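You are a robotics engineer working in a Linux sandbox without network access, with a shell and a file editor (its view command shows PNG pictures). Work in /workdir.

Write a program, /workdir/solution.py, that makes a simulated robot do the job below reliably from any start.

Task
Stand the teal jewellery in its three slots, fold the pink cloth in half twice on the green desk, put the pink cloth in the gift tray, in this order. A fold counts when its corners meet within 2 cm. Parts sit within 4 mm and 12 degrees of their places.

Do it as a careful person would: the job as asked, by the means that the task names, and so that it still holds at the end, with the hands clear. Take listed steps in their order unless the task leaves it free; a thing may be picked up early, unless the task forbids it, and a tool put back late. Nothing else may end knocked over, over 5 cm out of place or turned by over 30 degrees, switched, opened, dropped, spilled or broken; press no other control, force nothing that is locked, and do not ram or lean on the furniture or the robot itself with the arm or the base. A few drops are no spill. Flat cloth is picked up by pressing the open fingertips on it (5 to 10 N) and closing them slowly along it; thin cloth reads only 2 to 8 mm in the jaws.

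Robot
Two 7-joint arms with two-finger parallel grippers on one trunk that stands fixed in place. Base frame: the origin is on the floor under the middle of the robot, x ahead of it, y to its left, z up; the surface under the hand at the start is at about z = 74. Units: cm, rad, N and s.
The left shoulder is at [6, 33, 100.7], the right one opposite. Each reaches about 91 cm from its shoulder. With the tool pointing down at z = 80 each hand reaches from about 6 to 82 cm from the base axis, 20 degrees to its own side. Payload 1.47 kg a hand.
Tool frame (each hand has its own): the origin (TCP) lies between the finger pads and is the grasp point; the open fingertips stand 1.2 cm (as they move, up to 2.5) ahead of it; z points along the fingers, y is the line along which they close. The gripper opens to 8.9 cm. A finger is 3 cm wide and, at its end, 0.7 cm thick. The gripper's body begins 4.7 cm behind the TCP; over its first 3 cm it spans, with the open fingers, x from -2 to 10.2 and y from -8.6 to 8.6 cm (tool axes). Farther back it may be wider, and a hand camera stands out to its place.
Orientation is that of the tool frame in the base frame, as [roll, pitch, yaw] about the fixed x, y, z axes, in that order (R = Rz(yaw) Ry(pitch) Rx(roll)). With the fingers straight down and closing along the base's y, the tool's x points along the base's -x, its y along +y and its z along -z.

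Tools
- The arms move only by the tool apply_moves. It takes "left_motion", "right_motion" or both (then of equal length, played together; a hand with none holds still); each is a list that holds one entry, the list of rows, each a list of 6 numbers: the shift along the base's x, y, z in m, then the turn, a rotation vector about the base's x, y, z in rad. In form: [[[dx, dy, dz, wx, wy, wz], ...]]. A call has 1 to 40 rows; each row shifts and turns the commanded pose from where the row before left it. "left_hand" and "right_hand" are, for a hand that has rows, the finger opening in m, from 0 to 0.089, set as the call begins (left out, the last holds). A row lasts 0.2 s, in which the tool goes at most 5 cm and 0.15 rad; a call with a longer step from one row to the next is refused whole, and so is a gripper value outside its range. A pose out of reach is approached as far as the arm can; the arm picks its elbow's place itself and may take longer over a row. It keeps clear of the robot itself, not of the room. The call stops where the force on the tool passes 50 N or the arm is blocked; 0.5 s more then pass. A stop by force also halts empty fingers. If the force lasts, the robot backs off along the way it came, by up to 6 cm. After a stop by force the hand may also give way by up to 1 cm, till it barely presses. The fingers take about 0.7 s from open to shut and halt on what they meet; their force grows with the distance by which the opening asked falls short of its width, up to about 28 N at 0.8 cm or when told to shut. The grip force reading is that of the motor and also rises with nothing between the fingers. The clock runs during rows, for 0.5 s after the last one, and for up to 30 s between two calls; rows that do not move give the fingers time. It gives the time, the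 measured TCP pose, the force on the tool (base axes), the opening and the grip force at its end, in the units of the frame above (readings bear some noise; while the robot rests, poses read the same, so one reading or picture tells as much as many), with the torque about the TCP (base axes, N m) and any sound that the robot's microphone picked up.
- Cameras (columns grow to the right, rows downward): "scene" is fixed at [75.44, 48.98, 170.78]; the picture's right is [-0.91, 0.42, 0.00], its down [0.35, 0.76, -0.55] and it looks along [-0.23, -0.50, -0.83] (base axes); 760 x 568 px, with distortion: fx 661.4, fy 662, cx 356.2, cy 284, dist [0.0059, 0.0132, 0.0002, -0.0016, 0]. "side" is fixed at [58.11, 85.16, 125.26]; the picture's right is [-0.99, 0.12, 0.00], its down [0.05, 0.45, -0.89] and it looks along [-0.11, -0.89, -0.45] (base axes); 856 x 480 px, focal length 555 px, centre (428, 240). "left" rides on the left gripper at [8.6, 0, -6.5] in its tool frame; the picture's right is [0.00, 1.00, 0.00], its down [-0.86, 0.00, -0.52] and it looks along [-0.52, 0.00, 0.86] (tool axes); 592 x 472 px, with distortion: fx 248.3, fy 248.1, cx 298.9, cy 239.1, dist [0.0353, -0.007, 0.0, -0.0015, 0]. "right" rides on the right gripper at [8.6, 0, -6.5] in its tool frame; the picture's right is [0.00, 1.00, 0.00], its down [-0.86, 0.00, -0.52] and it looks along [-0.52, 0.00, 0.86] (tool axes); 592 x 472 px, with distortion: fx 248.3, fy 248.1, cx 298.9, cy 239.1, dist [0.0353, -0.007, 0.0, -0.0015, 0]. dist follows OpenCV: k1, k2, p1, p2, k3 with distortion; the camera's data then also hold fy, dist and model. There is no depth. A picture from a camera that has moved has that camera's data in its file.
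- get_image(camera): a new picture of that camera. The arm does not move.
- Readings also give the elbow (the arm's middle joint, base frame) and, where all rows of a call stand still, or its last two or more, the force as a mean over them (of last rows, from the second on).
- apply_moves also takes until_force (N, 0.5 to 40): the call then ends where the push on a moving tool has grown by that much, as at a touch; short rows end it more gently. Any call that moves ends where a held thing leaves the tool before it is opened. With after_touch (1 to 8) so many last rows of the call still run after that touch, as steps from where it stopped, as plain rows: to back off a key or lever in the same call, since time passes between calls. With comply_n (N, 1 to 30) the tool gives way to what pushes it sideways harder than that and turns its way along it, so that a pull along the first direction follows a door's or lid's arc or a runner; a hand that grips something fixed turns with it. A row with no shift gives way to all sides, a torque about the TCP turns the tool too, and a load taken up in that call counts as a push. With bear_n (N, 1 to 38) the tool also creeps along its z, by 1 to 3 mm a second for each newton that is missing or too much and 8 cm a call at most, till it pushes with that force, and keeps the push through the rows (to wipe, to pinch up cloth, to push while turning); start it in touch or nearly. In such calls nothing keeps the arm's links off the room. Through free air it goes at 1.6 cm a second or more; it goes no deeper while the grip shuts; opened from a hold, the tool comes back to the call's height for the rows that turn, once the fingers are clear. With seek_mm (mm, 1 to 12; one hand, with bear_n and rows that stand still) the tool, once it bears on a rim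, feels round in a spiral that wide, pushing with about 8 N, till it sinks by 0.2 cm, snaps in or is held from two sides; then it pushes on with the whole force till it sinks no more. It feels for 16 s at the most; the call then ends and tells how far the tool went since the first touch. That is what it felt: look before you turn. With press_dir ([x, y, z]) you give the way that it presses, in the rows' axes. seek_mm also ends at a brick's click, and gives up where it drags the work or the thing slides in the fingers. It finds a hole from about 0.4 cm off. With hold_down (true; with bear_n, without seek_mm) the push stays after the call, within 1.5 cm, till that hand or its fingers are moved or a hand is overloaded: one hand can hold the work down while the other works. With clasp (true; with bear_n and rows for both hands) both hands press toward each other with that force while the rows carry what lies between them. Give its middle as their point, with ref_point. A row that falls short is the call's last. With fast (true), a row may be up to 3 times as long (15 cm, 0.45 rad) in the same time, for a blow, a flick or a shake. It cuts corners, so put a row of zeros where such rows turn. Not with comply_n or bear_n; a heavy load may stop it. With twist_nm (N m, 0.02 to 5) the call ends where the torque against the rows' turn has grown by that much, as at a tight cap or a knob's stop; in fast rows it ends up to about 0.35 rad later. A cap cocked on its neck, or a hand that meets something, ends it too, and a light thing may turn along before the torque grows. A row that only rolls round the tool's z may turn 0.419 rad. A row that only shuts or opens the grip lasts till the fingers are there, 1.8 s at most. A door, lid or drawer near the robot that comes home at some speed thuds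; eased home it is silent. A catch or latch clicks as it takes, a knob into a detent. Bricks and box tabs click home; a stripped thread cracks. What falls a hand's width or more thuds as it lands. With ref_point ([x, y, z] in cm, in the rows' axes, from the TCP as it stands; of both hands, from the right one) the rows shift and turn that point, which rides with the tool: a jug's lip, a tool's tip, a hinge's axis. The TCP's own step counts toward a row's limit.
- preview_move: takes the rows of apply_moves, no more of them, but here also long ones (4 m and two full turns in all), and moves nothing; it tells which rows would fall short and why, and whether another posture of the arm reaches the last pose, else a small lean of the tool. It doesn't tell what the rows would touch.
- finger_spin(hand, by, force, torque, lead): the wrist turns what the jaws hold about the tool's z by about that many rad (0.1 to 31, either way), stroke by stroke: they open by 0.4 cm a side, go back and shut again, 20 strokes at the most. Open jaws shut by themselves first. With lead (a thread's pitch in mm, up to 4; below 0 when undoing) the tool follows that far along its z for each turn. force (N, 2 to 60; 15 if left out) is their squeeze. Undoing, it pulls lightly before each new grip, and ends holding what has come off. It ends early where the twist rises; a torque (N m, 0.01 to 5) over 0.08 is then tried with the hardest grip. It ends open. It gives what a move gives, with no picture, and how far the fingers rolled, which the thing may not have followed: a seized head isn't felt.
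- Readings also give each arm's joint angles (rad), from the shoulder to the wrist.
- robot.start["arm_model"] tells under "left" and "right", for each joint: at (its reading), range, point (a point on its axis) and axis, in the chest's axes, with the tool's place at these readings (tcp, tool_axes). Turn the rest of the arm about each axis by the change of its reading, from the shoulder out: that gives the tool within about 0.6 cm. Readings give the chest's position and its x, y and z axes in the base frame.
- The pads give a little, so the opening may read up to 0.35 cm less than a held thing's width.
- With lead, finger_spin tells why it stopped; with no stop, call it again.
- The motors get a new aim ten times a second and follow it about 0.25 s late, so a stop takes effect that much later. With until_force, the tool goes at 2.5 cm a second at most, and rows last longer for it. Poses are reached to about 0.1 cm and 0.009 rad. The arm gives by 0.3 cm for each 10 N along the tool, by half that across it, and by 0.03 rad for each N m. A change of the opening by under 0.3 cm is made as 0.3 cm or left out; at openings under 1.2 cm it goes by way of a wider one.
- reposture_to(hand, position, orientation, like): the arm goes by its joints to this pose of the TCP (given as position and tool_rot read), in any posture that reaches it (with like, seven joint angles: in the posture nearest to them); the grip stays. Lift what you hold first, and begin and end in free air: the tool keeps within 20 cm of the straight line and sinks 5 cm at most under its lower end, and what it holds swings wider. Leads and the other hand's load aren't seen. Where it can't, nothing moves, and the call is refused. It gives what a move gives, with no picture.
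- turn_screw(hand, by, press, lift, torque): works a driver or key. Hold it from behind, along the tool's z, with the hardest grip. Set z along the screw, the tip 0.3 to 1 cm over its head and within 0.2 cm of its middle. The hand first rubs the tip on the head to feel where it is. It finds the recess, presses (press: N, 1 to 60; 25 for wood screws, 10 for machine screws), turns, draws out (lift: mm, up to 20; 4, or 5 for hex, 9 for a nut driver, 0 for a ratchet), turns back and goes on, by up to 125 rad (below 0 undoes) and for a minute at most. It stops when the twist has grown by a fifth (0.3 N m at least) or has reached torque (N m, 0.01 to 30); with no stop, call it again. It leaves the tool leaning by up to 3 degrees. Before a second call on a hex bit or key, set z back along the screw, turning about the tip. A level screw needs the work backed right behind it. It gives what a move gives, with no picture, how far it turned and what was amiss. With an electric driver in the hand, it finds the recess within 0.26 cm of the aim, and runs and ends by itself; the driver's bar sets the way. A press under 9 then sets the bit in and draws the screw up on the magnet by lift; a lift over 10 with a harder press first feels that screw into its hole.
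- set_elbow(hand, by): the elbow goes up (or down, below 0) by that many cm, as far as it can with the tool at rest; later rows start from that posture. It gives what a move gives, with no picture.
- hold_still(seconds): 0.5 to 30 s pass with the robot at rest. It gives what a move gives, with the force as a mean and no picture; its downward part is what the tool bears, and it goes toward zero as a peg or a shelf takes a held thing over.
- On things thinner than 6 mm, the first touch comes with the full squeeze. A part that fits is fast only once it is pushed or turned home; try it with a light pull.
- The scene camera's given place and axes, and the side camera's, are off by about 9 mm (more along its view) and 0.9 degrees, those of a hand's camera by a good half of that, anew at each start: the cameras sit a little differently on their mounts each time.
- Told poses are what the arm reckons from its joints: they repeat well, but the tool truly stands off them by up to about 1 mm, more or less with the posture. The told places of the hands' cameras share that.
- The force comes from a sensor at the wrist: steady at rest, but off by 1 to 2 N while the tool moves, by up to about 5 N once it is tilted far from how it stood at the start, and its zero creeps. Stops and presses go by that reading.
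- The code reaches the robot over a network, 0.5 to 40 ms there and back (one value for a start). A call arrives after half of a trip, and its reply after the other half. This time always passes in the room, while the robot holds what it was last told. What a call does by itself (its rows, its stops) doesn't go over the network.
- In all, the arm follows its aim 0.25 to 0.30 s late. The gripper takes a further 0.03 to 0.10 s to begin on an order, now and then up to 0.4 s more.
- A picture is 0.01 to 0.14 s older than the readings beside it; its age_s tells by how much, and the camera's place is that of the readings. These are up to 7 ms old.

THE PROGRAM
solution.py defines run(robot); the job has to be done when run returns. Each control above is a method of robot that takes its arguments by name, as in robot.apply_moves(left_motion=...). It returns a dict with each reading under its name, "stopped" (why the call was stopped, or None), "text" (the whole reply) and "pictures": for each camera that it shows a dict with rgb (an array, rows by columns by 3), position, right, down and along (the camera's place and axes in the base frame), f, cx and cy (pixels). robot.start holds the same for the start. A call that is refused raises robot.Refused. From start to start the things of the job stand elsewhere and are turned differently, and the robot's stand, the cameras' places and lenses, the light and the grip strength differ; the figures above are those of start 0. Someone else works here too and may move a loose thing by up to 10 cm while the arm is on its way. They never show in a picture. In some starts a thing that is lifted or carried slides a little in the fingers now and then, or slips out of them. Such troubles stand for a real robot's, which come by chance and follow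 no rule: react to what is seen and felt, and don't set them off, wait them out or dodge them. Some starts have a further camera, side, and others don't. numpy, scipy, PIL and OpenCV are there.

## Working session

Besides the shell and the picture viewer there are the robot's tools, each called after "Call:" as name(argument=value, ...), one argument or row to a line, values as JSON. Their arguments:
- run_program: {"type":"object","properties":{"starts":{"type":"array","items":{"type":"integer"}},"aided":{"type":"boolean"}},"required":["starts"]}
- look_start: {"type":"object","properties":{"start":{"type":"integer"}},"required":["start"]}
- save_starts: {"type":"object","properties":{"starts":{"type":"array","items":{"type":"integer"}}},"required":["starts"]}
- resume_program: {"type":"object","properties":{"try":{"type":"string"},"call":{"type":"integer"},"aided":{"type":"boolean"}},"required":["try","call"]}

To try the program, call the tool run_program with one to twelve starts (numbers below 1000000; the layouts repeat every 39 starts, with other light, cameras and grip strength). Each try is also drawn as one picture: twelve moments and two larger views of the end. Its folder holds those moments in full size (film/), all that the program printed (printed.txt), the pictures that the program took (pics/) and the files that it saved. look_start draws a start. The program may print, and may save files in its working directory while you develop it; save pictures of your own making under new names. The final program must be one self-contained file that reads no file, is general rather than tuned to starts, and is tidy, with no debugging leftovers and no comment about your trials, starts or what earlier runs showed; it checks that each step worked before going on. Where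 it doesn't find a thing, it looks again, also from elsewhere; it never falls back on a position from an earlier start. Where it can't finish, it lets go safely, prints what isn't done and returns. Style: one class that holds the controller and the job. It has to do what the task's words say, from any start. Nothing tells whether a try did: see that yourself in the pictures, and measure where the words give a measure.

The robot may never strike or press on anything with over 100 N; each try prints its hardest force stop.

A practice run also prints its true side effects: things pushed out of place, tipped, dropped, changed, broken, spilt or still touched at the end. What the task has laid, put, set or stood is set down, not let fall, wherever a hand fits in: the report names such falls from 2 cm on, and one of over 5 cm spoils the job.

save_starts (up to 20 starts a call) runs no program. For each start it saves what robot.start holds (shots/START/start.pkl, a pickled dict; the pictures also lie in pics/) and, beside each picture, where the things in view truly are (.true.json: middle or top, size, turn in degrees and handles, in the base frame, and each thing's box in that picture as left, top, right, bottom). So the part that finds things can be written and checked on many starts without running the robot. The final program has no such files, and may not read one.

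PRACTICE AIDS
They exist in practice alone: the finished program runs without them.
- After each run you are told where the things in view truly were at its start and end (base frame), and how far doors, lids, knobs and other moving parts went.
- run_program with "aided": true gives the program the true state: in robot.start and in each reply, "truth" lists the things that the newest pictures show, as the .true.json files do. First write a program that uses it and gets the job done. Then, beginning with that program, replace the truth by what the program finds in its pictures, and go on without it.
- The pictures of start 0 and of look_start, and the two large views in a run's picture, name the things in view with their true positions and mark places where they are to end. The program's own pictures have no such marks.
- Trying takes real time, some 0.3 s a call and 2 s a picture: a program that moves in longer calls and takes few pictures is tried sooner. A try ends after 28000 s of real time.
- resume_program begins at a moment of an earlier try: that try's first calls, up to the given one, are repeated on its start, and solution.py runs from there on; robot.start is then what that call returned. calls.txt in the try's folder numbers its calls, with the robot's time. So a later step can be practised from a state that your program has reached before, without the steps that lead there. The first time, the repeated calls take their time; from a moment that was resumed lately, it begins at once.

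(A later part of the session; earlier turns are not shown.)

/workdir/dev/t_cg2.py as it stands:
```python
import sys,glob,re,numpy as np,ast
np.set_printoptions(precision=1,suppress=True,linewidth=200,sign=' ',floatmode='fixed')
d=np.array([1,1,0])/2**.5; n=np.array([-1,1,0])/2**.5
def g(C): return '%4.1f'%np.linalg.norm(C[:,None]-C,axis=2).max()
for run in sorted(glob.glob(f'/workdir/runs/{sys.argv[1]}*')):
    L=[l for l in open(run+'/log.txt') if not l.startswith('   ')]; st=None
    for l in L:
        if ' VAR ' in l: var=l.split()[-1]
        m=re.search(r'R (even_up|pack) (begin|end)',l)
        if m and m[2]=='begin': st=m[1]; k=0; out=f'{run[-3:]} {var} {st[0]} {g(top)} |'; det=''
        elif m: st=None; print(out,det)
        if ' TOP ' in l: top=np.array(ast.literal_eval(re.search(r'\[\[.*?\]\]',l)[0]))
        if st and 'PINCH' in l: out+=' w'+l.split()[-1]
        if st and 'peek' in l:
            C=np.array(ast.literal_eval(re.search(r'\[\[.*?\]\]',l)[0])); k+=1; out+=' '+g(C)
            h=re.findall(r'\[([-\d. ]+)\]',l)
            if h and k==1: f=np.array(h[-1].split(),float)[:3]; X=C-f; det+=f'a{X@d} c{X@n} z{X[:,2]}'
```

```bash
cd /workdir; python3 dev/t_cg2.py 125 2>&1 | cut -c1-220 | head -50
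```

```text
640 AX e  1.0 | w0.53  0.9  1.9  4.0  9.3  9.3 a[-4.2 -3.8 -4.1 -4.0] c[-0.0  0.7  0.3 -0.1] z[-1.7 -2.1 -2.4 -2.4]
643 OS e  0.5 | w0.6  1.9  1.9  1.9  1.8 a[-5.3 -4.9 -3.9 -5.1] c[ 2.9  2.8  3.3  2.5] z[ 0.9  0.2 -0.0  1.2]
643 AX e  1.8 | w0.55  2.7  2.7  2.7  3.1  2.9 a[-4.6 -4.6 -2.7 -4.4] c[ 0.2 -0.3 -1.4  0.6] z[-2.2 -2.1 -1.4 -2.1]
643 G1 p  2.9 | w0.4  3.6  3.6  3.6  3.1  2.2 a[-2.0 -1.8  0.1 -1.8] c[-0.2 -0.0 -0.0 -0.2] z[ 2.3  1.8  0.4  3.5]
648 OS e  2.9 | w0.8  5.1  4.9  5.0  2.6 a[-5.1 -3.1 -4.1 -4.3] c[ 1.3  1.9  2.1  2.4] z[ 0.4 -0.2  4.6  4.7]
648 AX e  2.6 | w1.0  1.7 14.2  9.9 10.8 12.6 a[-5.0 -3.4 -3.6 -4.7] c[-0.0 -0.7 -0.6  0.0] z[-2.3 -2.3 -1.9 -2.1]
652 AX e  1.8 | w0.43  2.6  3.8  3.1  3.5  3.4 a[-3.3 -3.4 -3.9 -3.7] c[ 1.7  1.2 -0.2  1.4] z[-2.3 -2.3 -0.6 -1.7]
652 OS e  3.4 | w0.41  3.0  3.1  3.1  3.9 a[-4.5 -4.2 -4.4 -5.4] c[ 2.7  2.6 -0.3  2.1] z[ 0.6 -0.1  0.8 -0.2]
652 G1 p  3.9 | w0.32  3.2 20.6  6.5  8.9  9.8 a[-0.1  0.0 -1.4 -1.0] c[ 0.2 -0.4  0.0  0.1] z[ 0.4 -2.1  0.2  0.9]
655 AX e  3.7 | w0.95  2.9 14.4  7.5  8.0  8.1 a[-3.0 -2.2 -3.5 -3.3] c[ 2.5  1.3 -0.4 -0.4] z[-2.3 -2.3 -2.1 -2.3]
679 OS e  2.2 | w0.51  3.1  3.0  3.1  1.5 a[-3.7 -3.2 -4.1 -2.8] c[ 2.6  2.9  3.0  1.8] z[ 1.5  0.9  1.5 -1.0]
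679 AX e  1.5 | w1.15  2.8  3.1  5.4  7.0  6.8 a[-3.6 -1.4 -3.7 -2.3] c[-1.2  0.6  1.1 -0.4] z[-2.3 -2.2 -2.3 -2.3]
682 AX e  2.5 | w0.65  2.4  2.1  2.5  2.1  2.4 a[-3.7 -3.2 -3.3 -3.3] c[ 1.9 -0.1 -0.6  0.4] z[-2.3 -2.1 -2.2 -1.8]
682 OS e  2.4 | w0.68  2.4  2.4  2.4  4.6 a[-5.4 -3.9 -3.2 -4.4] c[ 2.9  1.7  2.1  1.4] z[ 0.2 -0.0 -0.5  0.4]
682 G1 e  4.6 | w0.43  2.9  2.8  2.8  3.1  4.1 a[-0.9  1.0  2.0 -0.3] c[ 0.2 -0.0 -0.1 -0.0] z[ 0.3  0.0  0.0  0.1]
682 OS e  4.1 | w0.95  2.6  2.5  2.5  3.9 a[-6.4 -4.4 -3.9 -5.1] c[ 1.3  1.7  1.7  0.8] z[ 0.6 -0.0 -0.1 -0.2]
682 G1 p  3.9 | w0.65  3.2  2.8  2.9  2.7  3.0 a[-1.0  1.2  1.9 -0.1] c[ 0.2 -0.1 -0.1  0.1] z[ 1.2  0.1 -0.1 -0.0]
687 OS e  0.8 | w0.51  2.7  2.8  3.0  2.9 a[-5.4 -4.8 -4.7 -4.9] c[ 2.8  3.0  3.0  1.4] z[ 0.8  0.2 -0.2  1.8]
687 AX e  2.9 | w0.65  2.9  3.6  4.4  6.0  6.1 a[-4.8 -4.5 -2.7 -4.8] c[ 0.3 -0.0  2.2  0.7] z[-2.2 -2.3 -2.3 -2.2]
691 AX e  1.1 | w1.27  2.0 14.3  6.4 10.2 10.6 a[-4.6 -4.1 -5.0 -3.5] c[ 0.6  1.0  1.0 -0.2] z[-2.2 -2.2 -2.3 -1.9]
721 AX e  2.0 | w0.57  2.2  1.9  2.2  2.1  2.0 a[-4.1 -3.2 -3.3 -3.3] c[ 1.3 -0.2 -0.8  0.3] z[-2.1 -2.0 -2.1 -1.7]
721 OS e  2.0 | w0.48  1.9  1.9  1.9  1.7 a[-5.6 -3.8 -4.0 -4.4] c[ 2.9  2.3  2.5  1.8] z[ 0.3 -0.2 -0.2  1.3]
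721 G1 e  1.7 | w0.51  1.7  1.6  1.6  1.6  1.9 a[-0.6  0.9  1.0  0.2] c[ 0.1 -0.1 -0.1 -0.1] z[ 0.3  0.2  0.1  0.3]
721 G1 e  1.9 | w0.36  1.4  1.6  1.6  1.4  1.7 a[-1.5 -0.6 -0.7 -0.8] c[-0.4 -0.2 -0.4 -0.3] z[ 1.1  0.0  0.0  1.5]
721 OS p  1.7 | w0.6  2.3  2.3  2.3  2.1 a[-5.8 -4.3 -4.2 -5.6] c[ 2.7  1.8  1.0  1.2] z[ 0.2  0.3 -0.1  0.8]
730 AX e  1.4 | w0.45  1.4  2.0  1.7  1.9  1.5 a[-4.1 -3.9 -4.6 -3.9] c[ 0.3  0.8 -0.4  0.8] z[-2.2 -2.0 -2.2 -2.2]
730 OS e  1.5 | w0.45  2.1  2.2  2.3  2.0 a[-4.7 -5.9 -5.6 -5.6] c[ 1.6  1.4  1.1  1.8] z[-0.1  1.7  0.6  0.8]
730 G1 e  2.0 | w0.61  1.4  1.4  1.4  2.0  3.8 a[-0.1 -1.4 -1.3 -0.7] c[ 0.0 -0.2 -0.1 -0.1] z[ 0.7  1.2  0.3  0.5]
730 OS p  3.8 | w0.61  2.8  2.0  2.1  3.8 a[-4.6 -5.9 -6.3 -5.3] c[ 2.3 -0.1  0.9  1.3] z[ 0.8  0.2 -0.2 -0.3]
```

```bash
cd /workdir; cat dev/part_cloth.py
```

```text
    # -------------------------------------------------------- seeing the cloth

    def free_from(self):
        """The y from which on the hands are clear of the things on the desk and of the robot's right shoulder."""
        taken = [place(self.pose[name], np.array([(-x, y, 0), (x, y, 0), (x, -y, 0), (-x, -y, 0)]))[:, 1].max()
                 for name, (x, y) in (("tray", TRAY_HALF), ("rest", REST_HALF))]
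        taken += [centre[1] + PIECES[name]["radius"] * abs(axis[0]) + 8 for name, centre, axis in self.others(None)]
        return max(*taken, -22, 14 - self.pose["desk"][0] + DESK_HALF[0])

    def bench(self):
        """The middle of the front edge of the desk's free part."""
        desk = self.pose["desk"]
        return np.array([desk[0] - DESK_HALF[0], min(self.free_from() + 22, desk[1] + DESK_HALF[1] - 17), DESK_Z])

    def cloth_outline(self, views, z=DESK_Z + 0.2):
        """The outline of the cloth as all the views show it, as evenly spaced points going anticlockwise, or None."""
        desk, cell = self.pose["desk"], 0.125
        low, high = desk[:2] - DESK_HALF - 4, desk[:2] + DESK_HALF + 4
        pink, other = False, False
        for view in views:
            _, here, free = self.from_above(view, low, high, cell, z, "pink", "free")
            pink, other = pink | here & free, other | ~here & free
        contours = cv2.findContours(grow(grow(pink & ~other, 3), -3).astype(np.uint8), cv2.RETR_EXTERNAL,
                                    cv2.CHAIN_APPROX_NONE)[0]
        contour = max(contours, key=cv2.contourArea, default=None)
        if contour is None or cv2.contourArea(contour) * cell ** 2 < 30:
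            return None
        points = gaussian_filter1d(low + contour[:, 0, ::-1] * cell, 1.5, axis=0, mode="wrap")
        way = np.r_[0, np.cumsum(np.linalg.norm(np.diff(points, axis=0), axis=1))]
        even = np.arange(0, way[-1], 0.2)
        return np.c_[np.interp(even, way, points[:, 0]), np.interp(even, way, points[:, 1]), np.full(len(even), z)]

    def look_at_cloth(self):
        """The cloth's outline, looked for on the free part of the desk first."""
        if self.now["clock"] > PATIENCE:
            raise RuntimeError("the cloth does not come out neat")
        bench = self.bench()
        for left, right in ((14, -14), (14, -40), (26, -55)):
            goals = {hand: (bench + [7, aside, 31], tool(0, np.radians(29))) for hand, aside in zip(SIDE, (left, right))}
            self.travel(goals, width=0)
            for hand in SIDE:
                if self.twisted(hand):
                    self.unwind(hand, *goals[hand])
            outline = self.cloth_outline([self.picture(hand) for hand in SIDE])
            if outline is not None and outline[:, 1].mean() > bench[1] + right - 12:
                return outline
        raise RuntimeError("the cloth was not found")

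    @staticmethod
    def tips(outline):
        """Where an outline juts out, each with the direction inward and how much it looks like a corner of the cloth."""
        def bend(points):
            before, after = (heading((np.roll(outline, by, 0) - outline).T) for by in (points, -points))
            return (before - after) % (2 * np.pi), after

        (angles, onward), (fine, _) = bend(14), bend(5)
        merits = np.linalg.norm(outline - outline.mean(0), axis=1) / 5 - 1.7 * fine
        return [dict(point=outline[i], along=0.2 * i, merit=merits[i], inward=unit(onward[i] + angles[i] / 2))
                for i in np.flatnonzero((angles == minimum_filter1d(angles, 21, mode="wrap")) & (angles < 2.4))]

    @staticmethod
    def quadrangle(outline):
        """The corners at which the four sides of an outline would meet, anticlockwise from the near left one."""
        corners = np.c_[cv2.boxPoints(cv2.minAreaRect(np.float32(outline[:, :2]))), np.full(4, DESK_Z)]
        corners = corners[np.argsort((heading((corners - corners.mean(0)).T) - np.pi / 2) % (2 * np.pi))]
        for _ in range(2):
            lines = []
            for start, end in zip(corners, np.roll(corners, -1, 0)):
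                along, inward, _ = unplace((*start[:2], heading(end - start)), outline).T
                length = np.linalg.norm(end - start)
                side = (abs(along - length / 2) < 0.4 * length) & (inward < np.ptp(inward) / 4)
                points = outline[side] if side.sum() > 5 else np.array([start, end])
                dx, dy, x, y = cv2.fitLine(np.float32(points[:, :2]), cv2.DIST_L12, 0, 0.01, 0.01).ravel()
                lines.append(np.cross([x, y, 1], [x + dx, y + dy, 1]))
            meetings = np.cross(np.roll(lines, 1, 0), lines)
            corners[:, :2] = meetings[:, :2] / meetings[:, 2:]
        return corners

    def corners(self, outline):
        """The points at which an outline's four corners truly end."""
        frame = self.quadrangle(outline)
        ways = heading((np.roll(frame, -1, 0) - frame).T)
        inward = np.array([unit(way + wrap(before + np.pi - way) / 2) for way, before in zip(ways, np.roll(ways, 1))])
        return outline[np.argmin(outline @ inward.T, axis=0)] - 0.3 * inward

    def measure(self, outline, folds):
        """How much longer the outline's sides are than with so many folds, and how blunt its corners are."""
        corners = self.corners(outline)
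        excess = np.linalg.norm(np.roll(corners, -1, 0) - corners, axis=1) - np.tile(FOLDED[folds], 2)
        return excess, np.linalg.norm(self.quadrangle(outline)[:, None] - outline, axis=2).min(1)

    def neat(self, outline, folds, slack=0):
        """Whether an outline is that of the cloth lying flat, folded so many times with its corners together."""
        (excess, blunt), (short, long, rounded) = self.measure(outline, folds), np.add(NEAT[folds], slack)
        self.note("NEAT", folds, excess, blunt, self.shown(outline))
        return excess.min() > -short and excess.max() < long and blunt.max() < rounded

    # -------------------------------------------------------- holding the cloth

    def leaning(self, hand, point, facing, toward=None, swing=0 * UP, most=70):
        """The tool pose with its fingertips at a point and swung as wished, leaning on `toward` as its reach asks."""
        toward = bearing(hand, point) if toward is None else toward
        swings = (swing + tilt * unit(toward) for tilt in np.radians(range(0, most + 1, 5)))
        options = (tool(facing, np.linalg.norm(swing), heading(swing)) for swing in swings)
        axes = max(options, key=lambda axes: min(self.spare(hand, point - TIP * axes[:, 2], axes, 4), 2.5))
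        return point - TIP * axes[:, 2], axes

    def unhindered(self, position, axes, opening):
        """Whether the hand, with its fingertips on the cloth, is over the desk and clear of what stands there."""
        tips = position + np.array([(x, y * opening / 2, TIP) for x in (-FINGER, FINGER) for y in (-1, 0, 1)]) @ axes.T
        body = position + hull(opening) @ axes.T
        return (self.on_desk(tips, 0.3).all() and (tips[:, 2] - self.ground(None, tips, 1.3)).min() > -1
                and (body[:, 2] - self.ground(None, body, 3)).min() > 0.5)

    def plan_pinch(self, hand, point, facing, lean=0, freedom=(0, 20, -20, 40, -40, 60, -60)):
        """A tool pose that pinches a point with both fingers alike, facing as nearly as it can as wished, or None."""
        point = at(point, self.ground(None, point[None])[0])
        for facing in facing + np.radians(freedom):
            toward = facing if np.cos(facing - bearing(hand, point)) > 0 else facing + np.pi
            pose = tips_on(point, self.leaning(hand, point, facing, toward, lean * unit(facing), 35)[1])
            if self.spare(hand, *pose, 5) > 0.8 and self.unhindered(*pose, 5):
                return pose
        return None

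    def fingertips(self, hand):
        return self.position(hand) + TIP * self.axes(hand)[:, 2]

    def holding(self, hands=SIDE):
        return [hand for hand in hands if 0.11 < self.opening(hand) < 1.8]

    def press(self, poses, push):
        """Lower the fingertips onto the cloth and bear on it; the options that keep the push up."""
        self.move({hand: [(p + (tip_at(self.opening(hand)) - TIP + 0.3) * UP, axes)] for hand, (p, axes) in poses.items()},
                  step=0.5, until_force=3)
        pressing = dict(bear_n=push, press_dir=[0, 0, -1])
        self.grip(poses, None, **pressing)
        return pressing

    def rocking(self, hand):
        """The level axis across the fingers' stroke, times the torque about it at the fingertips."""
        across = unit(heading(self.axes(hand)[:, 1]) + np.pi / 2)
        lever = tip_at(self.opening(hand)) * self.axes(hand)[:, 2] / 100
        return across * (across @ (self.now[hand + "_torque"] - np.cross(lever, self.force(hand))))

    def press_evenly(self, poses, push):
        """Press the open fingertips on the cloth and rock each hand till both of its fingers bear alike."""
        unloaded = dict.fromkeys(poses, 0)
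        for _ in range(2):
            self.grip(poses, None, rows=2)
            unloaded = {hand: unloaded[hand] + self.rocking(hand) / 2 for hand in poses}
        pressing = self.press(poses, push)
        for rad_per_nm in (0.05, 0.04, 0.03):
            self.note("rock", np.array([(self.rocking(h) - unloaded[h]) @ self.axes(h)[:, 0] for h in poses]))
            turns = {hand: rad_per_nm * (self.rocking(hand) - unloaded[hand]) for hand in poses}
            self.call("apply_moves", **pressing,
                      **{hand + "_motion": [[[0, 0, 0, *turns[hand]], [0] * 6, [0] * 6]] for hand in poses})
        self.note("rock", np.array([(self.rocking(h) - unloaded[h]) @ self.axes(h)[:, 0] for h in poses]), 'end')
        return pressing

    def hover(self, poses, *heights):
        """Bring the hands down through heights above tool poses; true if they get there."""
        self.move({hand: [(p + height * UP, axes) for height in heights] for hand, (p, axes) in poses.items()}, step=2)
        return all(self.arrived(hand, p + heights[-1] * UP, 0.8) for hand, (p, _) in poses.items())

    @staticmethod
    def outward(places):
        """For each hand the level direction away from the other one, if there is another."""
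        middle = np.mean(list(places.values()), 0)
        return {hand: (len(places) - 1) * unit(heading(point - middle)) for hand, point in places.items()}

    def pinch(self, poses, opening, push, gather=0, narrow=0):
        """Press the open fingertips on the cloth, shut them along it and lift a little; the hands that hold it.

        Two hands first slide toward each other by `gather`, which leaves cloth for their inner fingers to take up.
        From the opening `narrow` on, they shut bit by bit and barely bear, which takes the cloth evenly from both sides.
        """
        outward = self.outward({hand: p for hand, (p, _) in poses.items()})
        self.travel({hand: (p + 9 * UP + 4 * outward[hand], axes) for hand, (p, axes) in poses.items()}, width=opening)
        if self.hover(poses, 5, 1.2):
            pressing = self.press_evenly(poses, push)
            if gather:
                self.move({hand: [(self.position(hand) - gather * outward[hand], None)] for hand in poses},
                          step=0.7, **pressing)
            self.grip(poses, narrow, rows=1, **pressing)
            self.note("shut", *map(self.opening, poses))
            if narrow:
                self.grip(poses, None, **dict(pressing, bear_n=1))
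                for width in (1.4, 0.8, 0):
                    self.grip(poses, width, rows=1)
        self.move({hand: [(at(self.position(hand) - 0.4 * (not narrow) * outward[hand], p[2] + 2.5), None)]
                   for hand, (p, _) in poses.items()}, step=0.8)
        return [hand for hand in self.holding(poses) if self.opening(hand) > 0.17 or narrow]

    def withdraw(self, hands):
        """Let go of the cloth and lift the hands away from it and from each other."""
        if self.holding(hands):
            self.grip(hands, 4.4, rows=2)
        outward = self.outward({hand: self.position(hand) for hand in hands})
        self.move({hand: [(self.position(hand) + 4 * UP, None), (self.position(hand) + 9 * UP + 5 * way, None)]
                   for hand, way in outward.items()}, step=2.5)

    def smooth_out(self, poses, outward):
        """Bear on the cloth and slide each hand's outer finger along it, which draws ridges flat."""
        pressing = self.press(poses, 4)
        drifts = {hand: 2.4 * np.sign(axes[:, 1] @ outward[hand]) * axes[:, 1] for hand, (_, axes) in poses.items()}
        self.move({hand: [(self.position(hand) + at(drift, 0), None)] for hand, drift in drifts.items()},
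                  step=0.8, width=5, **pressing)

    def carry(self, path, grips, **options):
        """Move the hands' middle through points, each hand at its (offset, facing); true if they keep the cloth."""
        self.move({hand: [self.leaning(hand, point + offset, facing) for point in path]
                   for hand, (offset, facing) in grips.items()}, **options)
        return self.holding(grips) == list(grips)

    def pair_paths(self, stations, trail=0, slack=0):
        """Tool paths that carry both hands as one to the first station (middle, way ahead), and on through the rest."""
        left, right = (self.fingertips(hand) for hand in SIDE)
        middle, ahead = (left + right) / 2, wrap(heading(left - right) - np.pi / 2)
        first = zip(np.linspace(at(middle, stations[0][0][2]), stations[0][0], 9), np.linspace(ahead, stations[0][1], 9))
        stations, paths = [*first, *stations[1:]], {hand: [] for hand in SIDE}
        for hand in SIDE:
            swing, facing = swing_and_facing(self.axes(hand))
            offset = (self.fingertips(hand) - middle) * (1 - slack / np.linalg.norm(left - right))
            for k, (point, way) in enumerate(stations):
                turned = turn(UP * (way - ahead))
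                lean = turned @ np.cross(UP, swing) - trail * min(k / 8, 1) * unit(way)
                paths[hand].append(self.leaning(hand, point + turned @ offset, facing + way - ahead, swing=lean))
        return {hand: path[:9] for hand, path in paths.items()}, {hand: path[9:] for hand, path in paths.items()}

    # ------------------------------------------------------ spreading the cloth

    def plan_pair(self, spots):
        """Poses that pinch two spots, with the hands turned and leaning so that they clear each other, or None."""
        grips = [(0, 0), (30, 0), (-30, 0), (60, 0), (90, 0), (-60, 0), (-90, 0), (70, -20), (90, -20)]
        line = heading(spots["left"] - spots["right"])
        ahead = wrap(line - np.pi / 2)
        if abs(ahead) > (1.65 if np.linalg.norm(spots["left"] - spots["right"]) > 20.5 else 0.95):
            return None
        options = [[(rank, pose) for rank, (outward, lean) in enumerate(np.radians(grips))
                    for pose in [self.plan_pinch(hand, spots[hand], ahead + SIDE[hand] * outward, lean, [0])] if pose]
< truncated lines 242-314 >
...raight.
        Cloth that trails beyond them is drawn toward the robot, gently enough for the hem to land unrolled.
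        """
        left, right = (self.fingertips(hand) for hand in SIDE)
        bench, span = self.bench(), np.linalg.norm(left - right)
        if np.cross(left - right, middle - right)[2] > 0:
            high, *path, end = bench + np.array([(10, 0, length + 4), (-1.5, 0, length + 1), (-1.5, 0, 13), (10, 0, 9),
                                                 (length + 4.5, 0, 0)])
        else:
            start, end = (at((x, bench[1]), DESK_Z) for x in (min(bench[0] + 41, 87), max(bench[0] + 4.5, 31)))
            high = bench + [25, 0, 31]
            path = start + np.array([(0, 0, 26), (0, 0, 23.3), (-8, 0, 21.4), (-15, 0, 19.5), (-21, 0, 15.5)])
        self.move(self.pair_paths([(high, 0)], slack=np.clip(span - 19, 0, 2.5))[0], step=3)
        if len(self.holding()) < 2:
            return
        slack = self.move({hand: [(self.position(hand) + [0, SIDE[hand] * (40 - span) / 2, 0], None)] for hand in SIDE},
                          step=0.25, until_force=2.5)
        span = (self.fingertips("left") - self.fingertips("right"))[1] - 0.8
        self.note("span", span, self.force("left"), self.force("right"))
        if slack or span < 14.5:
            self.grip([min(SIDE, key=self.opening)], 3)
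        if len(self.holding()) == 2:
            self.lay_out({hand: (np.array([0, SIDE[hand] * span / 2, 0]), swing_and_facing(self.axes(hand))[1])
                          for hand in SIDE}, path, end)

    def spread(self, outline, held=(), stalls=0):
        """Take the cloth by its likeliest corners, or if stuck by one, and lay it out anew; where it was let go.

        The narrower the pinch, the likelier it takes only one of several layers.
        """
        shown = self.shown(outline)
        inset, opening = 3.4 if shown > 0.6 else 2.4, 4.6 if shown > 0.85 else 4 - 0.35 * min(stalls, 2)
        stuck = stalls % 5 == 4 and shown < 0.6
        poses = not stuck and self.choose_pair(outline, held, inset) or self.choose_spot(outline)
        self.go_home(*(hand for hand in SIDE if hand not in poses))
        span = np.linalg.norm(np.ptp([position for position, _ in poses.values()], axis=0))
        self.note("opening", opening)
        hands = self.pinch(poses, opening, 8, 2 * (span > 21 and shown > 0.6))
        for hand, (position, axes) in poses.items():
            if hand not in hands:
                self.pinch({hand: (position + 0.8 * unit(heading(outline.mean(0) - position)), axes)}, 4.6, 12)
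        if self.holding(poses) == list(poses):
            if len(poses) == 2:
                self.spread_by_two(outline.mean(0), 30 - inset)
            if len(self.holding(poses)) == 1:
                self.spread_by_one(*self.holding(poses))
        held = [at(self.fingertips(hand), DESK_Z) for hand in poses]
        self.withdraw(list(poses))
        return held

    def plan_touch(self, hand, corner, middle):
        """A tool pose with the shut fingertips on the cloth just within a corner, or None."""
        spots = [at(corner + inset * unit(heading(middle - corner)), DESK_Z) for inset in (2, 3, 4)]
        poses = (tips_on(spot, self.leaning(hand, spot, facing, most=45)[1])
                 for facing in (SIDE[hand] * np.pi / 4, 0) for spot in spots)
        return next((pose for pose in poses if self.spare(hand, *pose, 0) > 0.5 and self.unhindered(*pose, 0)), None)

    def pull_apart(self, corners, pair, by):
        """Bear on two corners of the cloth and slide each away from the other; false if they are out of reach."""
        ends = {hand: corners[corner] for hand, corner in zip(SIDE, pair)}
        poses = {hand: self.plan_touch(hand, end, corners.mean(0)) for hand, end in ends.items()}
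        if None in poses.values():
            self.note('SKIP')
            return False
        self.travel({hand: (p + 5 * UP, axes) for hand, (p, axes) in poses.items()}, width=0)
        self.hover(poses, 1.2)
        pressing = self.press(poses, 2.5)
        self.move({hand: [(self.position(hand) + by * way, None)] for hand, way in self.outward(ends).items()},
                  step=0.5, **pressing)
        self.move({hand: [(self.position(hand) + 5 * UP, None)] for hand in SIDE}, step=2)
        self.peek()
        return True

    def square_up(self, outline):
        """Draw the ridges out of the open cloth's sides, or else the skew out of its diagonals; its outline."""
        for slack in (0.5, 0.9, 1.1, 1.2):
            corners = self.corners(outline)
            spans = np.linalg.norm(corners[:, None] - corners, axis=2)
            pulls = {side: (CLOTH - spans[side]) / 2 + 0.5 for side in ((3, 2), (0, 1), (2, 1), (3, 0))
                     if spans[side] < CLOTH - slack}
            skew = spans[0, 2] - spans[3, 1] + 0.15
            if not pulls and abs(skew) > 0.55:
                pulls = {(3, 1) if skew > 0 else (0, 2): 0.35 * abs(skew) + 0.35}
            self.note("square", skew, pulls)
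            if slack > 0.5 and max(pulls.values(), default=0) > 1.7:
                break
            if not sum(self.pull_apart(corners, pair, by) for pair, by in pulls.items()):
                break
            outline = self.look_at_cloth()
        return outline

    @staticmethod
    def shown(outline):
        return cv2.contourArea(np.float32(outline[:, :2])) / CLOTH ** 2

    def flatten(self, outline):
        """Lay the cloth out over and over till it lies open, flat and square; its outline."""
        held, best, stalls, slack = [], 0, 0, 0
        while True:
            excess, blunt = self.measure(outline, 0)
            self.note("NEAT", 0, excess, blunt)
            if self.shown(outline) > 0.85 and excess.min() > -3.5 and blunt.max() < 1.6:
                outline = self.square_up(outline)
                if self.neat(outline, 0, slack):
                    return outline
                slack = min(slack + 0.25, 0.5)
            shown = self.shown(outline)
            stalls = 0 if shown > best + 0.07 or shown < best - 0.3 else stalls + 1
            held, best = self.spread(outline, held, stalls), best if stalls else shown
            outline = self.look_at_cloth()

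    # -------------------------------------------------------- folding the cloth

    def draw_down(self, approach, paths):
        """Bring the hanging cloth into place, let it come to rest and draw it down along tool paths."""
        self.move(approach, step=2.5)
        self.call("hold_still", seconds=0.5)
        self.peek()
        self.move(paths, step=1.8)
        self.peek()

    def brush_off(self, beyond):
        """Let go of a crease and move on past it, so that the rear fingers lay it over forward."""
        self.grip(SIDE, 2.3)
        self.move({hand: [(self.position(hand) + beyond + step, None) for step in (0, 5 * UP, [0, 7 * side, 12])]
                   for hand, side in SIDE.items()}, step=1.8)

    def plan_across(self, corners, grips):
        """Poses that pinch the middles of the left and right sides, with each hand at its (inset, facing, lean), or None."""
        ends = dict(left=(corners[0] + corners[3]) / 2, right=(corners[1] + corners[2]) / 2)
        line = unit(heading(ends["left"] - ends["right"]))
        poses = {hand: self.plan_pinch(hand, ends[hand] - SIDE[hand] * inset * line, heading(facing * line), lean,
                                       (0, 10, -10, 20, -20)) for hand, (inset, facing, lean) in zip(SIDE, grips)}
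        return None if None in poses.values() else poses

    def first_fold(self, outline):
        """Lift the cloth by the middles of two hems, turn it a quarter and draw it down to the left, doubled."""
        poses = self.plan_across(self.corners(outline), [(2.3, 1, 0), (2.3, 1, 0)])
        if poses is None:
            self.spread(outline)
        elif self.pinch(poses, 4, 8) == list(SIDE):
            left_edge = self.pose["desk"][1] + DESK_HALF[1]
            end = at((self.bench()[0] + 17, max(self.free_from() + 27, min(left_edge - 8, 18))), DESK_Z)
            stations = [(end + [0, -back, height], -np.pi / 2) for back, height in FIRST_FOLD]
            self.draw_down(*self.pair_paths(stations, -0.43))
            self.brush_off(np.array([0, 4, 0]))
        else:
            self.withdraw(SIDE)

    def second_fold(self, outline):
        """Lift the strip by the middles of its long sides and draw it over the desk's front edge, doubled."""
        corners = self.corners(outline)
        poses = (self.plan_across(corners, [(2, 1, -0.37), (2.4, -1, 0)])
                 or self.plan_across(corners, [(2, 1, 0), (2.4, -1, -0.37)]))
        if poses and self.pinch(poses, 7.8, 8, narrow=2.4) == list(SIDE):
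            edge = at((self.bench()[0], self.free_from() + 16), DESK_Z)
            stations = [(edge + [ahead, 0, height], 0) for ahead, height in SECOND_FOLD]
            self.draw_down(*self.pair_paths(stations, 0.35, -0.1))
            self.brush_off(np.array([3, 0, 0]))
        elif poses:
            self.withdraw(SIDE)

    def corner_path(self, end, inward, steps, flip=1):
        """Tool poses for the held corner, each so far toward the cloth's middle from a point and so high above it."""
        poses = (self.leaning("right", end + along * inward + height * UP, heading(inward) + flip * self.V['off']) for along, height in steps)
        return [tips_on(position + TIP * axes[:, 2], axes) for position, axes in poses]

    def laying(self):
        L, H = self.V['L'], self.V['H']
        return ((L, H + 6), (L, H + 0.5), (0.63 * L, 0.58 * H), (0.25 * L, 3), (0, 0.4), (0, 0), (self.V['stroke'], 5), (self.V['stroke'], 0))

    def take_corner(self, outline):
        """Take the folded cloth's open corner and lift it; true if it is held."""
        corners = self.quadrangle(outline)
        inward = unit(heading(corners[3] - corners[1] + (corners[0] - corners[2]) * (self.V['along'] > 0)))
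        spot = corners[1] + self.V['along'] * unit(heading(corners[2] - corners[1])) + self.V['inset'] * inward
        pose = self.plan_pinch("right", spot, heading(inward) + self.V['off'], 0, (0, 10, -10))
        if pose is None:
            return False
        self.pinch({"right": pose}, self.V['w'], self.V['push'], narrow=self.V['narrow'])
        self.peek()
        L = self.V['H']
        self.go("right", *self.corner_path(spot, inward, ((0.37 * L, 4), (0.7 * L, 0.87 * L), (L, L + 6))), step=2.5)
        return bool(self.holding(["right"]))

    def part_fingers(self, pose):
        """Bear on the cloth and open the fingers along it, which draws the ridge between them flat."""
        pressing = self.press({"right": pose}, 5)
        for width in (4, 5.4, 6.5):
            self.grip(["right"], width, rows=2, **pressing)
        self.shift("right", 5 * UP, step=2)
        self.peek()

    def lay_by_corner(self, approach, path):
        """Let the cloth hang from its open corner, which rounds both creases where they belong, and lay it down."""
        *path, low, end, above, ridge = path
        self.draw_down({"right": approach}, {"right": path})
        self.go("right", low, step=0.5, until_force=5)
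        self.part_fingers(end)
        if self.V['stroke']:
            self.go("right", above, width=2.4)
            self.hover({"right": ridge}, 1.2)
            self.part_fingers(ridge)

    def even_up(self, outline):
        """Bring the corners of the folded cloth together and lay it down again where it was."""
        self.go_home("left")
        if self.take_corner(outline):
            inward = unit(np.pi / 2 if self.V['along'] else np.pi / 4)
            home = at((self.bench()[0] + 15, self.free_from() + 17), DESK_Z) - self.V['R'] * inward
            first, *path = self.corner_path(home, inward, self.laying())
            self.lay_by_corner([first], path)

    def plan_packing(self):
        """The tool path that lays the cloth along a diagonal of the compartment, clear of the jewellery."""
        middle, plans = place(self.pose["tray"], COMPARTMENT), []
        LAYING = self.laying()
        for rank, diagonal in enumerate(self.pose["tray"][2] + np.radians([90, 0, 180, -90] if self.V['along'] else [45, 135, -135, -45])):
            path = self.corner_path(middle - self.V['R'] * unit(diagonal), unit(diagonal), ((LAYING[0][0], LAYING[0][1] + 7), *LAYING))
            body = np.concatenate([position + hull(6.5) @ axes.T for position, axes in path])
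            room = min((body[:, 2] - self.ground(None, body, 2.5)).min(), *(self.spare("right", *pose, 6.5) for pose in path))
            lean = np.linalg.norm(swing_and_facing(path[-1][1])[0])
            plans.append((min(room, 1) - lean - rank / 10, path))
        self.note("plan", np.array([p[0] for p in plans]))
        return max(plans, key=lambda plan: plan[0])[1]

    def pack(self, outline):
        """Carry the folded cloth by its open corner into the compartment; true if it lies there neatly."""
        self.go_home("left")
        self.locate("tray", "right")
        if not self.take_corner(outline):
            return False
        above, first, *path = self.plan_packing()
        self.lay_by_corner([(at(self.position("right"), above[0][2]), None), above, first], path)
        return self.packed()

    def packed(self):
        """Look whether the cloth lies folded in the tray's compartment."""
        target, views = place(self.pose["tray"], COMPARTMENT), []
        for facing in (-0.9, 0.9):
            self.travel({"right": self.viewpoint("right", target, bearing("right", target) + facing, 22)}, width=OPEN)
            views.append(self.picture("right"))
            pose = self.search(views[-1], "tray")
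            self.note("tray", pose, self.pose["tray"])
            if pose is not None:
                self.pose["tray"] = pose
        outline = self.cloth_outline(views, COMPARTMENT[2] + 0.3)
        if outline is None:
            return False
        reach = np.abs(unplace(self.pose["tray"], outline) - COMPARTMENT)[:, :2].max()
        self.note("reach", reach)
        return self.neat(outline, 2, 0.5) and reach < 10.8

    def fold(self):
        """Fold the cloth twice, looking at it after each step and starting over where it is not neat; its outline."""
        outline = self.look_at_cloth()
        while True:
            outline = self.flatten(outline)
            for step, folds in ((self.first_fold, 1), (self.second_fold, 2), (self.even_up, 2)):
                step(outline)
                outline = self.look_at_cloth()
                if not self.neat(outline, folds):
                    break
            else:
                return outline

    def fold_and_pack(self):
        while not self.done["put the cloth in the tray"]:
            self.done["fold the cloth twice"] = False
            outline = self.fold()
            self.done["fold the cloth twice"] = True
            self.done["put the cloth in the tray"] = self.pack(outline)
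```

```bash
cd /workdir; awk '/def second_fold/,0' dev/old_cloth_120.py; grep -n "SECOND_FOLD\|FIRST_FOLD\|NEAT\|LAYING\|PATIENCE\|COMPARTMENT\|FOLDED" dev/part_head.py; cat dev/part_tail.py; ls dev/t_*.py | tr '\n' ' '
```

```text
    def second_fold(self, corners):
        """Lift the strip by the middles of its long sides and draw it over the desk's front edge, doubled.

        The right hand keeps hold, as the layers could not be picked up together again.
        """
        poses = (self.plan_across(corners, [(2, 1, -0.37), (2.4, -1, 0)])
                 or self.plan_across(corners, [(2, 1, 0), (2.4, -1, -0.37)]))
        self.locate("tray", "right")
        if poses and self.pinch(poses, self.V['w2'], 8, narrow=self.V['n2']) == list(SIDE):
            edge = at((self.bench()[0], self.free_from() + 13), DESK_Z)
            stations = [(edge + [ahead, 0, height], 0) for ahead, height in self.V['path2']]
            self.draw_down(*self.pair_paths(stations, self.V['t2'], self.V['s2']))
            self.grip(["left"], 2.3)
            self.go("left", *((self.position("left") + step, None) for step in ([0, 4, 4], [0, 12, 14])), step=1.8)
        elif poses:
            self.withdraw(SIDE)
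        return bool(poses)

    def plan_packing(self):
        """The tool path that lands the hanging cloth beside the tray and draws it over the rim, and the way that it goes."""
        tray, plans = self.pose["tray"], []
        for way, side in product(tray[2] + [0, np.pi], (1, -1)):
            frame, facing = (*place(tray, COMPARTMENT)[:2], way), way + side * (np.pi / 2 + self.V['yaw'])
            swings = [np.radians(lean) * unit(facing) - np.radians(trail) * unit(way) for *_, trail, lean in self.V['path3']]
            path = [self.leaning("right", place(frame, (gone, side * aside, DESK_Z + height)), facing, swing=swing)
                    for (gone, aside, height, *_), swing in zip(self.V['path3'], swings)]
            strain = max(np.linalg.norm(np.cross(UP, swing_and_facing(axes)[0]) - swing) for (_, axes), swing in zip(path, swings))
            spare = min(self.spare("right", *pose, 2.3) for pose in path)
            landing = self.ground(None, place(frame, np.mgrid[-26:-11:2, -7:8:2, 0:1].reshape(3, -1).T))
            twist = abs(wrap(facing - bearing("right", path[-1][0])))
            plans.append((min(spare, 1) - 2 * strain - (landing > DESK_Z).any() - twist / 20, path, way))
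        self.note("plan", np.array([p[0] for p in plans]))
        return max(plans, key=lambda plan: plan[0])[1:]

    def pack(self):
        """Lift the folded cloth by the end of its last crease and draw it into the compartment."""
        here, facing, (path, way) = self.fingertips("right"), swing_and_facing(self.axes("right"))[1], self.plan_packing()
        approach = [self.leaning("right", at(here + [-back, 0, 0], DESK_Z + height), facing, swing=lean * unit(facing))
                    for back, height, lean in ((2, 9, 0.17), (6, 22, 0.5), (6, 29, 0.5))]
        approach += [(path[0][0] + 7 * UP, path[0][1]), path[0]]
        self.draw_down({"right": approach}, {"right": path[1:]})
        self.brush_off(["right"], self.V['b3'] * unit(way))

    def packed(self):
        """Look whether the cloth lies folded in the tray's compartment."""
        self.grip(["right"], OPEN, rows=1)
        self.locate("tray", "right")
        target, views = place(self.pose["tray"], COMPARTMENT), []
        for facing in (-0.9, 0.9):
            self.travel({"right": self.viewpoint("right", target, bearing("right", target) + facing, 22)})
            views.append(self.picture("right"))
        outline = self.cloth_outline(views, COMPARTMENT[2] + 0.3)
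        if outline is None:
            return False
        inside = np.abs(unplace(self.pose["tray"], outline) - COMPARTMENT)[:, :2].max() < 10.6
        return self.neat(outline, 2) and inside

    def fold_and_pack(self):
        """Go from stage to stage, each time looking at the result, and start over where it is not neat."""
        while not self.done["put the cloth in the tray"]:
            self.done["fold the cloth twice"] = False
            outline = self.flatten(self.look_at_cloth())
            if not self.first_fold(self.corners(outline)):
                self.spread(outline)
                continue
            outline = self.look_at_cloth()
            if self.neat(outline, 1) and self.second_fold(self.corners(outline)) and self.holding(["right"]):
                self.travel({"left": (self.bench() + [8, 9, 23], tool(0, np.radians(29)))})
                self.neat(self.cloth_outline([self.picture("left")]), 2)
                self.go_home("left")
                self.done["fold the cloth twice"] = True
                self.pack()
                self.done["put the cloth in the tray"] = self.packed()
15:PATIENCE = 5400  # seconds after which the cloth is given up
37:COMPARTMENT = (0, -3.7, 74.4)  # the middle of the tray's free floor
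39:FOLDED = CLOTH / np.array([(1, 1), (2, 1), (2, 2)])  # its width and depth after so many folds
47:NEAT = ((1.2, 1.2, 1.3), (2.2, 1.6, 1.5), (3.2, 2.4, 2.6))
50:FIRST_FOLD = ((26, 15.3), (17, 11.8), (12, 8.3), (4, 2), (0, 1.2))
51:SECOND_FOLD = ((-6, 15.5), (-4, 8), (3, 6), (11, 2.8), (18, 1.3))
52:LAYING = ((16, 22), (16, 16.5), (10.5, 9.3), (4, 3.2), (0, 0.4))
    # ------------------------------------------------------------------- job

    def let_go(self):
        """Lower whatever the hands still hold till it touches, and release it."""
        for hand in SIDE:
            if self.opening(hand) > 0.11 and self.now[hand + "_gripper_force"] > 6:
                self.go(hand, (at(self.position(hand), DESK_Z + TIP), None), step=0.5, until_force=3)
                self.grip([hand], min(self.opening(hand) + 2, OPEN))
                self.shift(hand, 9 * UP)

    def attempt(self, *steps):
        """Take steps in their order; where one can't be finished, let go and leave out the rest."""
        try:
            for step in steps:
                step()
            return True
        except (RuntimeError, self.robot.Refused) as trouble:
            print(f"Stopped: {trouble}.")
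            self.let_go()
            return False

    def run(self):
        finished = self.attempt(self.survey, self.stand_jewellery, self.park_rest, self.fold_and_pack)
        self.attempt(self.put_back)
        if finished:
            self.attempt(self.stand_jewellery)
        self.go_home(*SIDE)
        undone = [f"stand the {name} in its slot" for name in PIECES if name not in self.seated]
        undone += [step for step, done in self.done.items() if not done]
        undone += [f"put the {name} back" for name in self.origin]
        print(f"Not done: {'; '.join(undone)}." if undone else "The job is done.")


def run(robot):
    Job(robot).run()
dev/t_ba.py dev/t_c1.py dev/t_cg.py dev/t_cg2.py dev/t_crop.py dev/t_dry.py dev/t_f1.py dev/t_f1c.py dev/t_f2.py dev/t_f2b.py dev/t_f3.py dev/t_f4.py dev/t_feat.py dev/t_fit.py dev/t_fit2.py dev/t_fold.py dev/t_geo.py dev/t_hid.py dev/t_match.py dev/t_mesh.py dev/t_notch.py dev/t_occ.py dev/t_off.py dev/t_off2.py dev/t_out.py dev/t_pack.py dev/t_pairs.py dev/t_pairs2.py dev/t_plan.py dev/t_plan2.py dev/t_room.py dev/t_skip.py dev/t_sq.py dev/t_tips.py dev/t_why.py 
```

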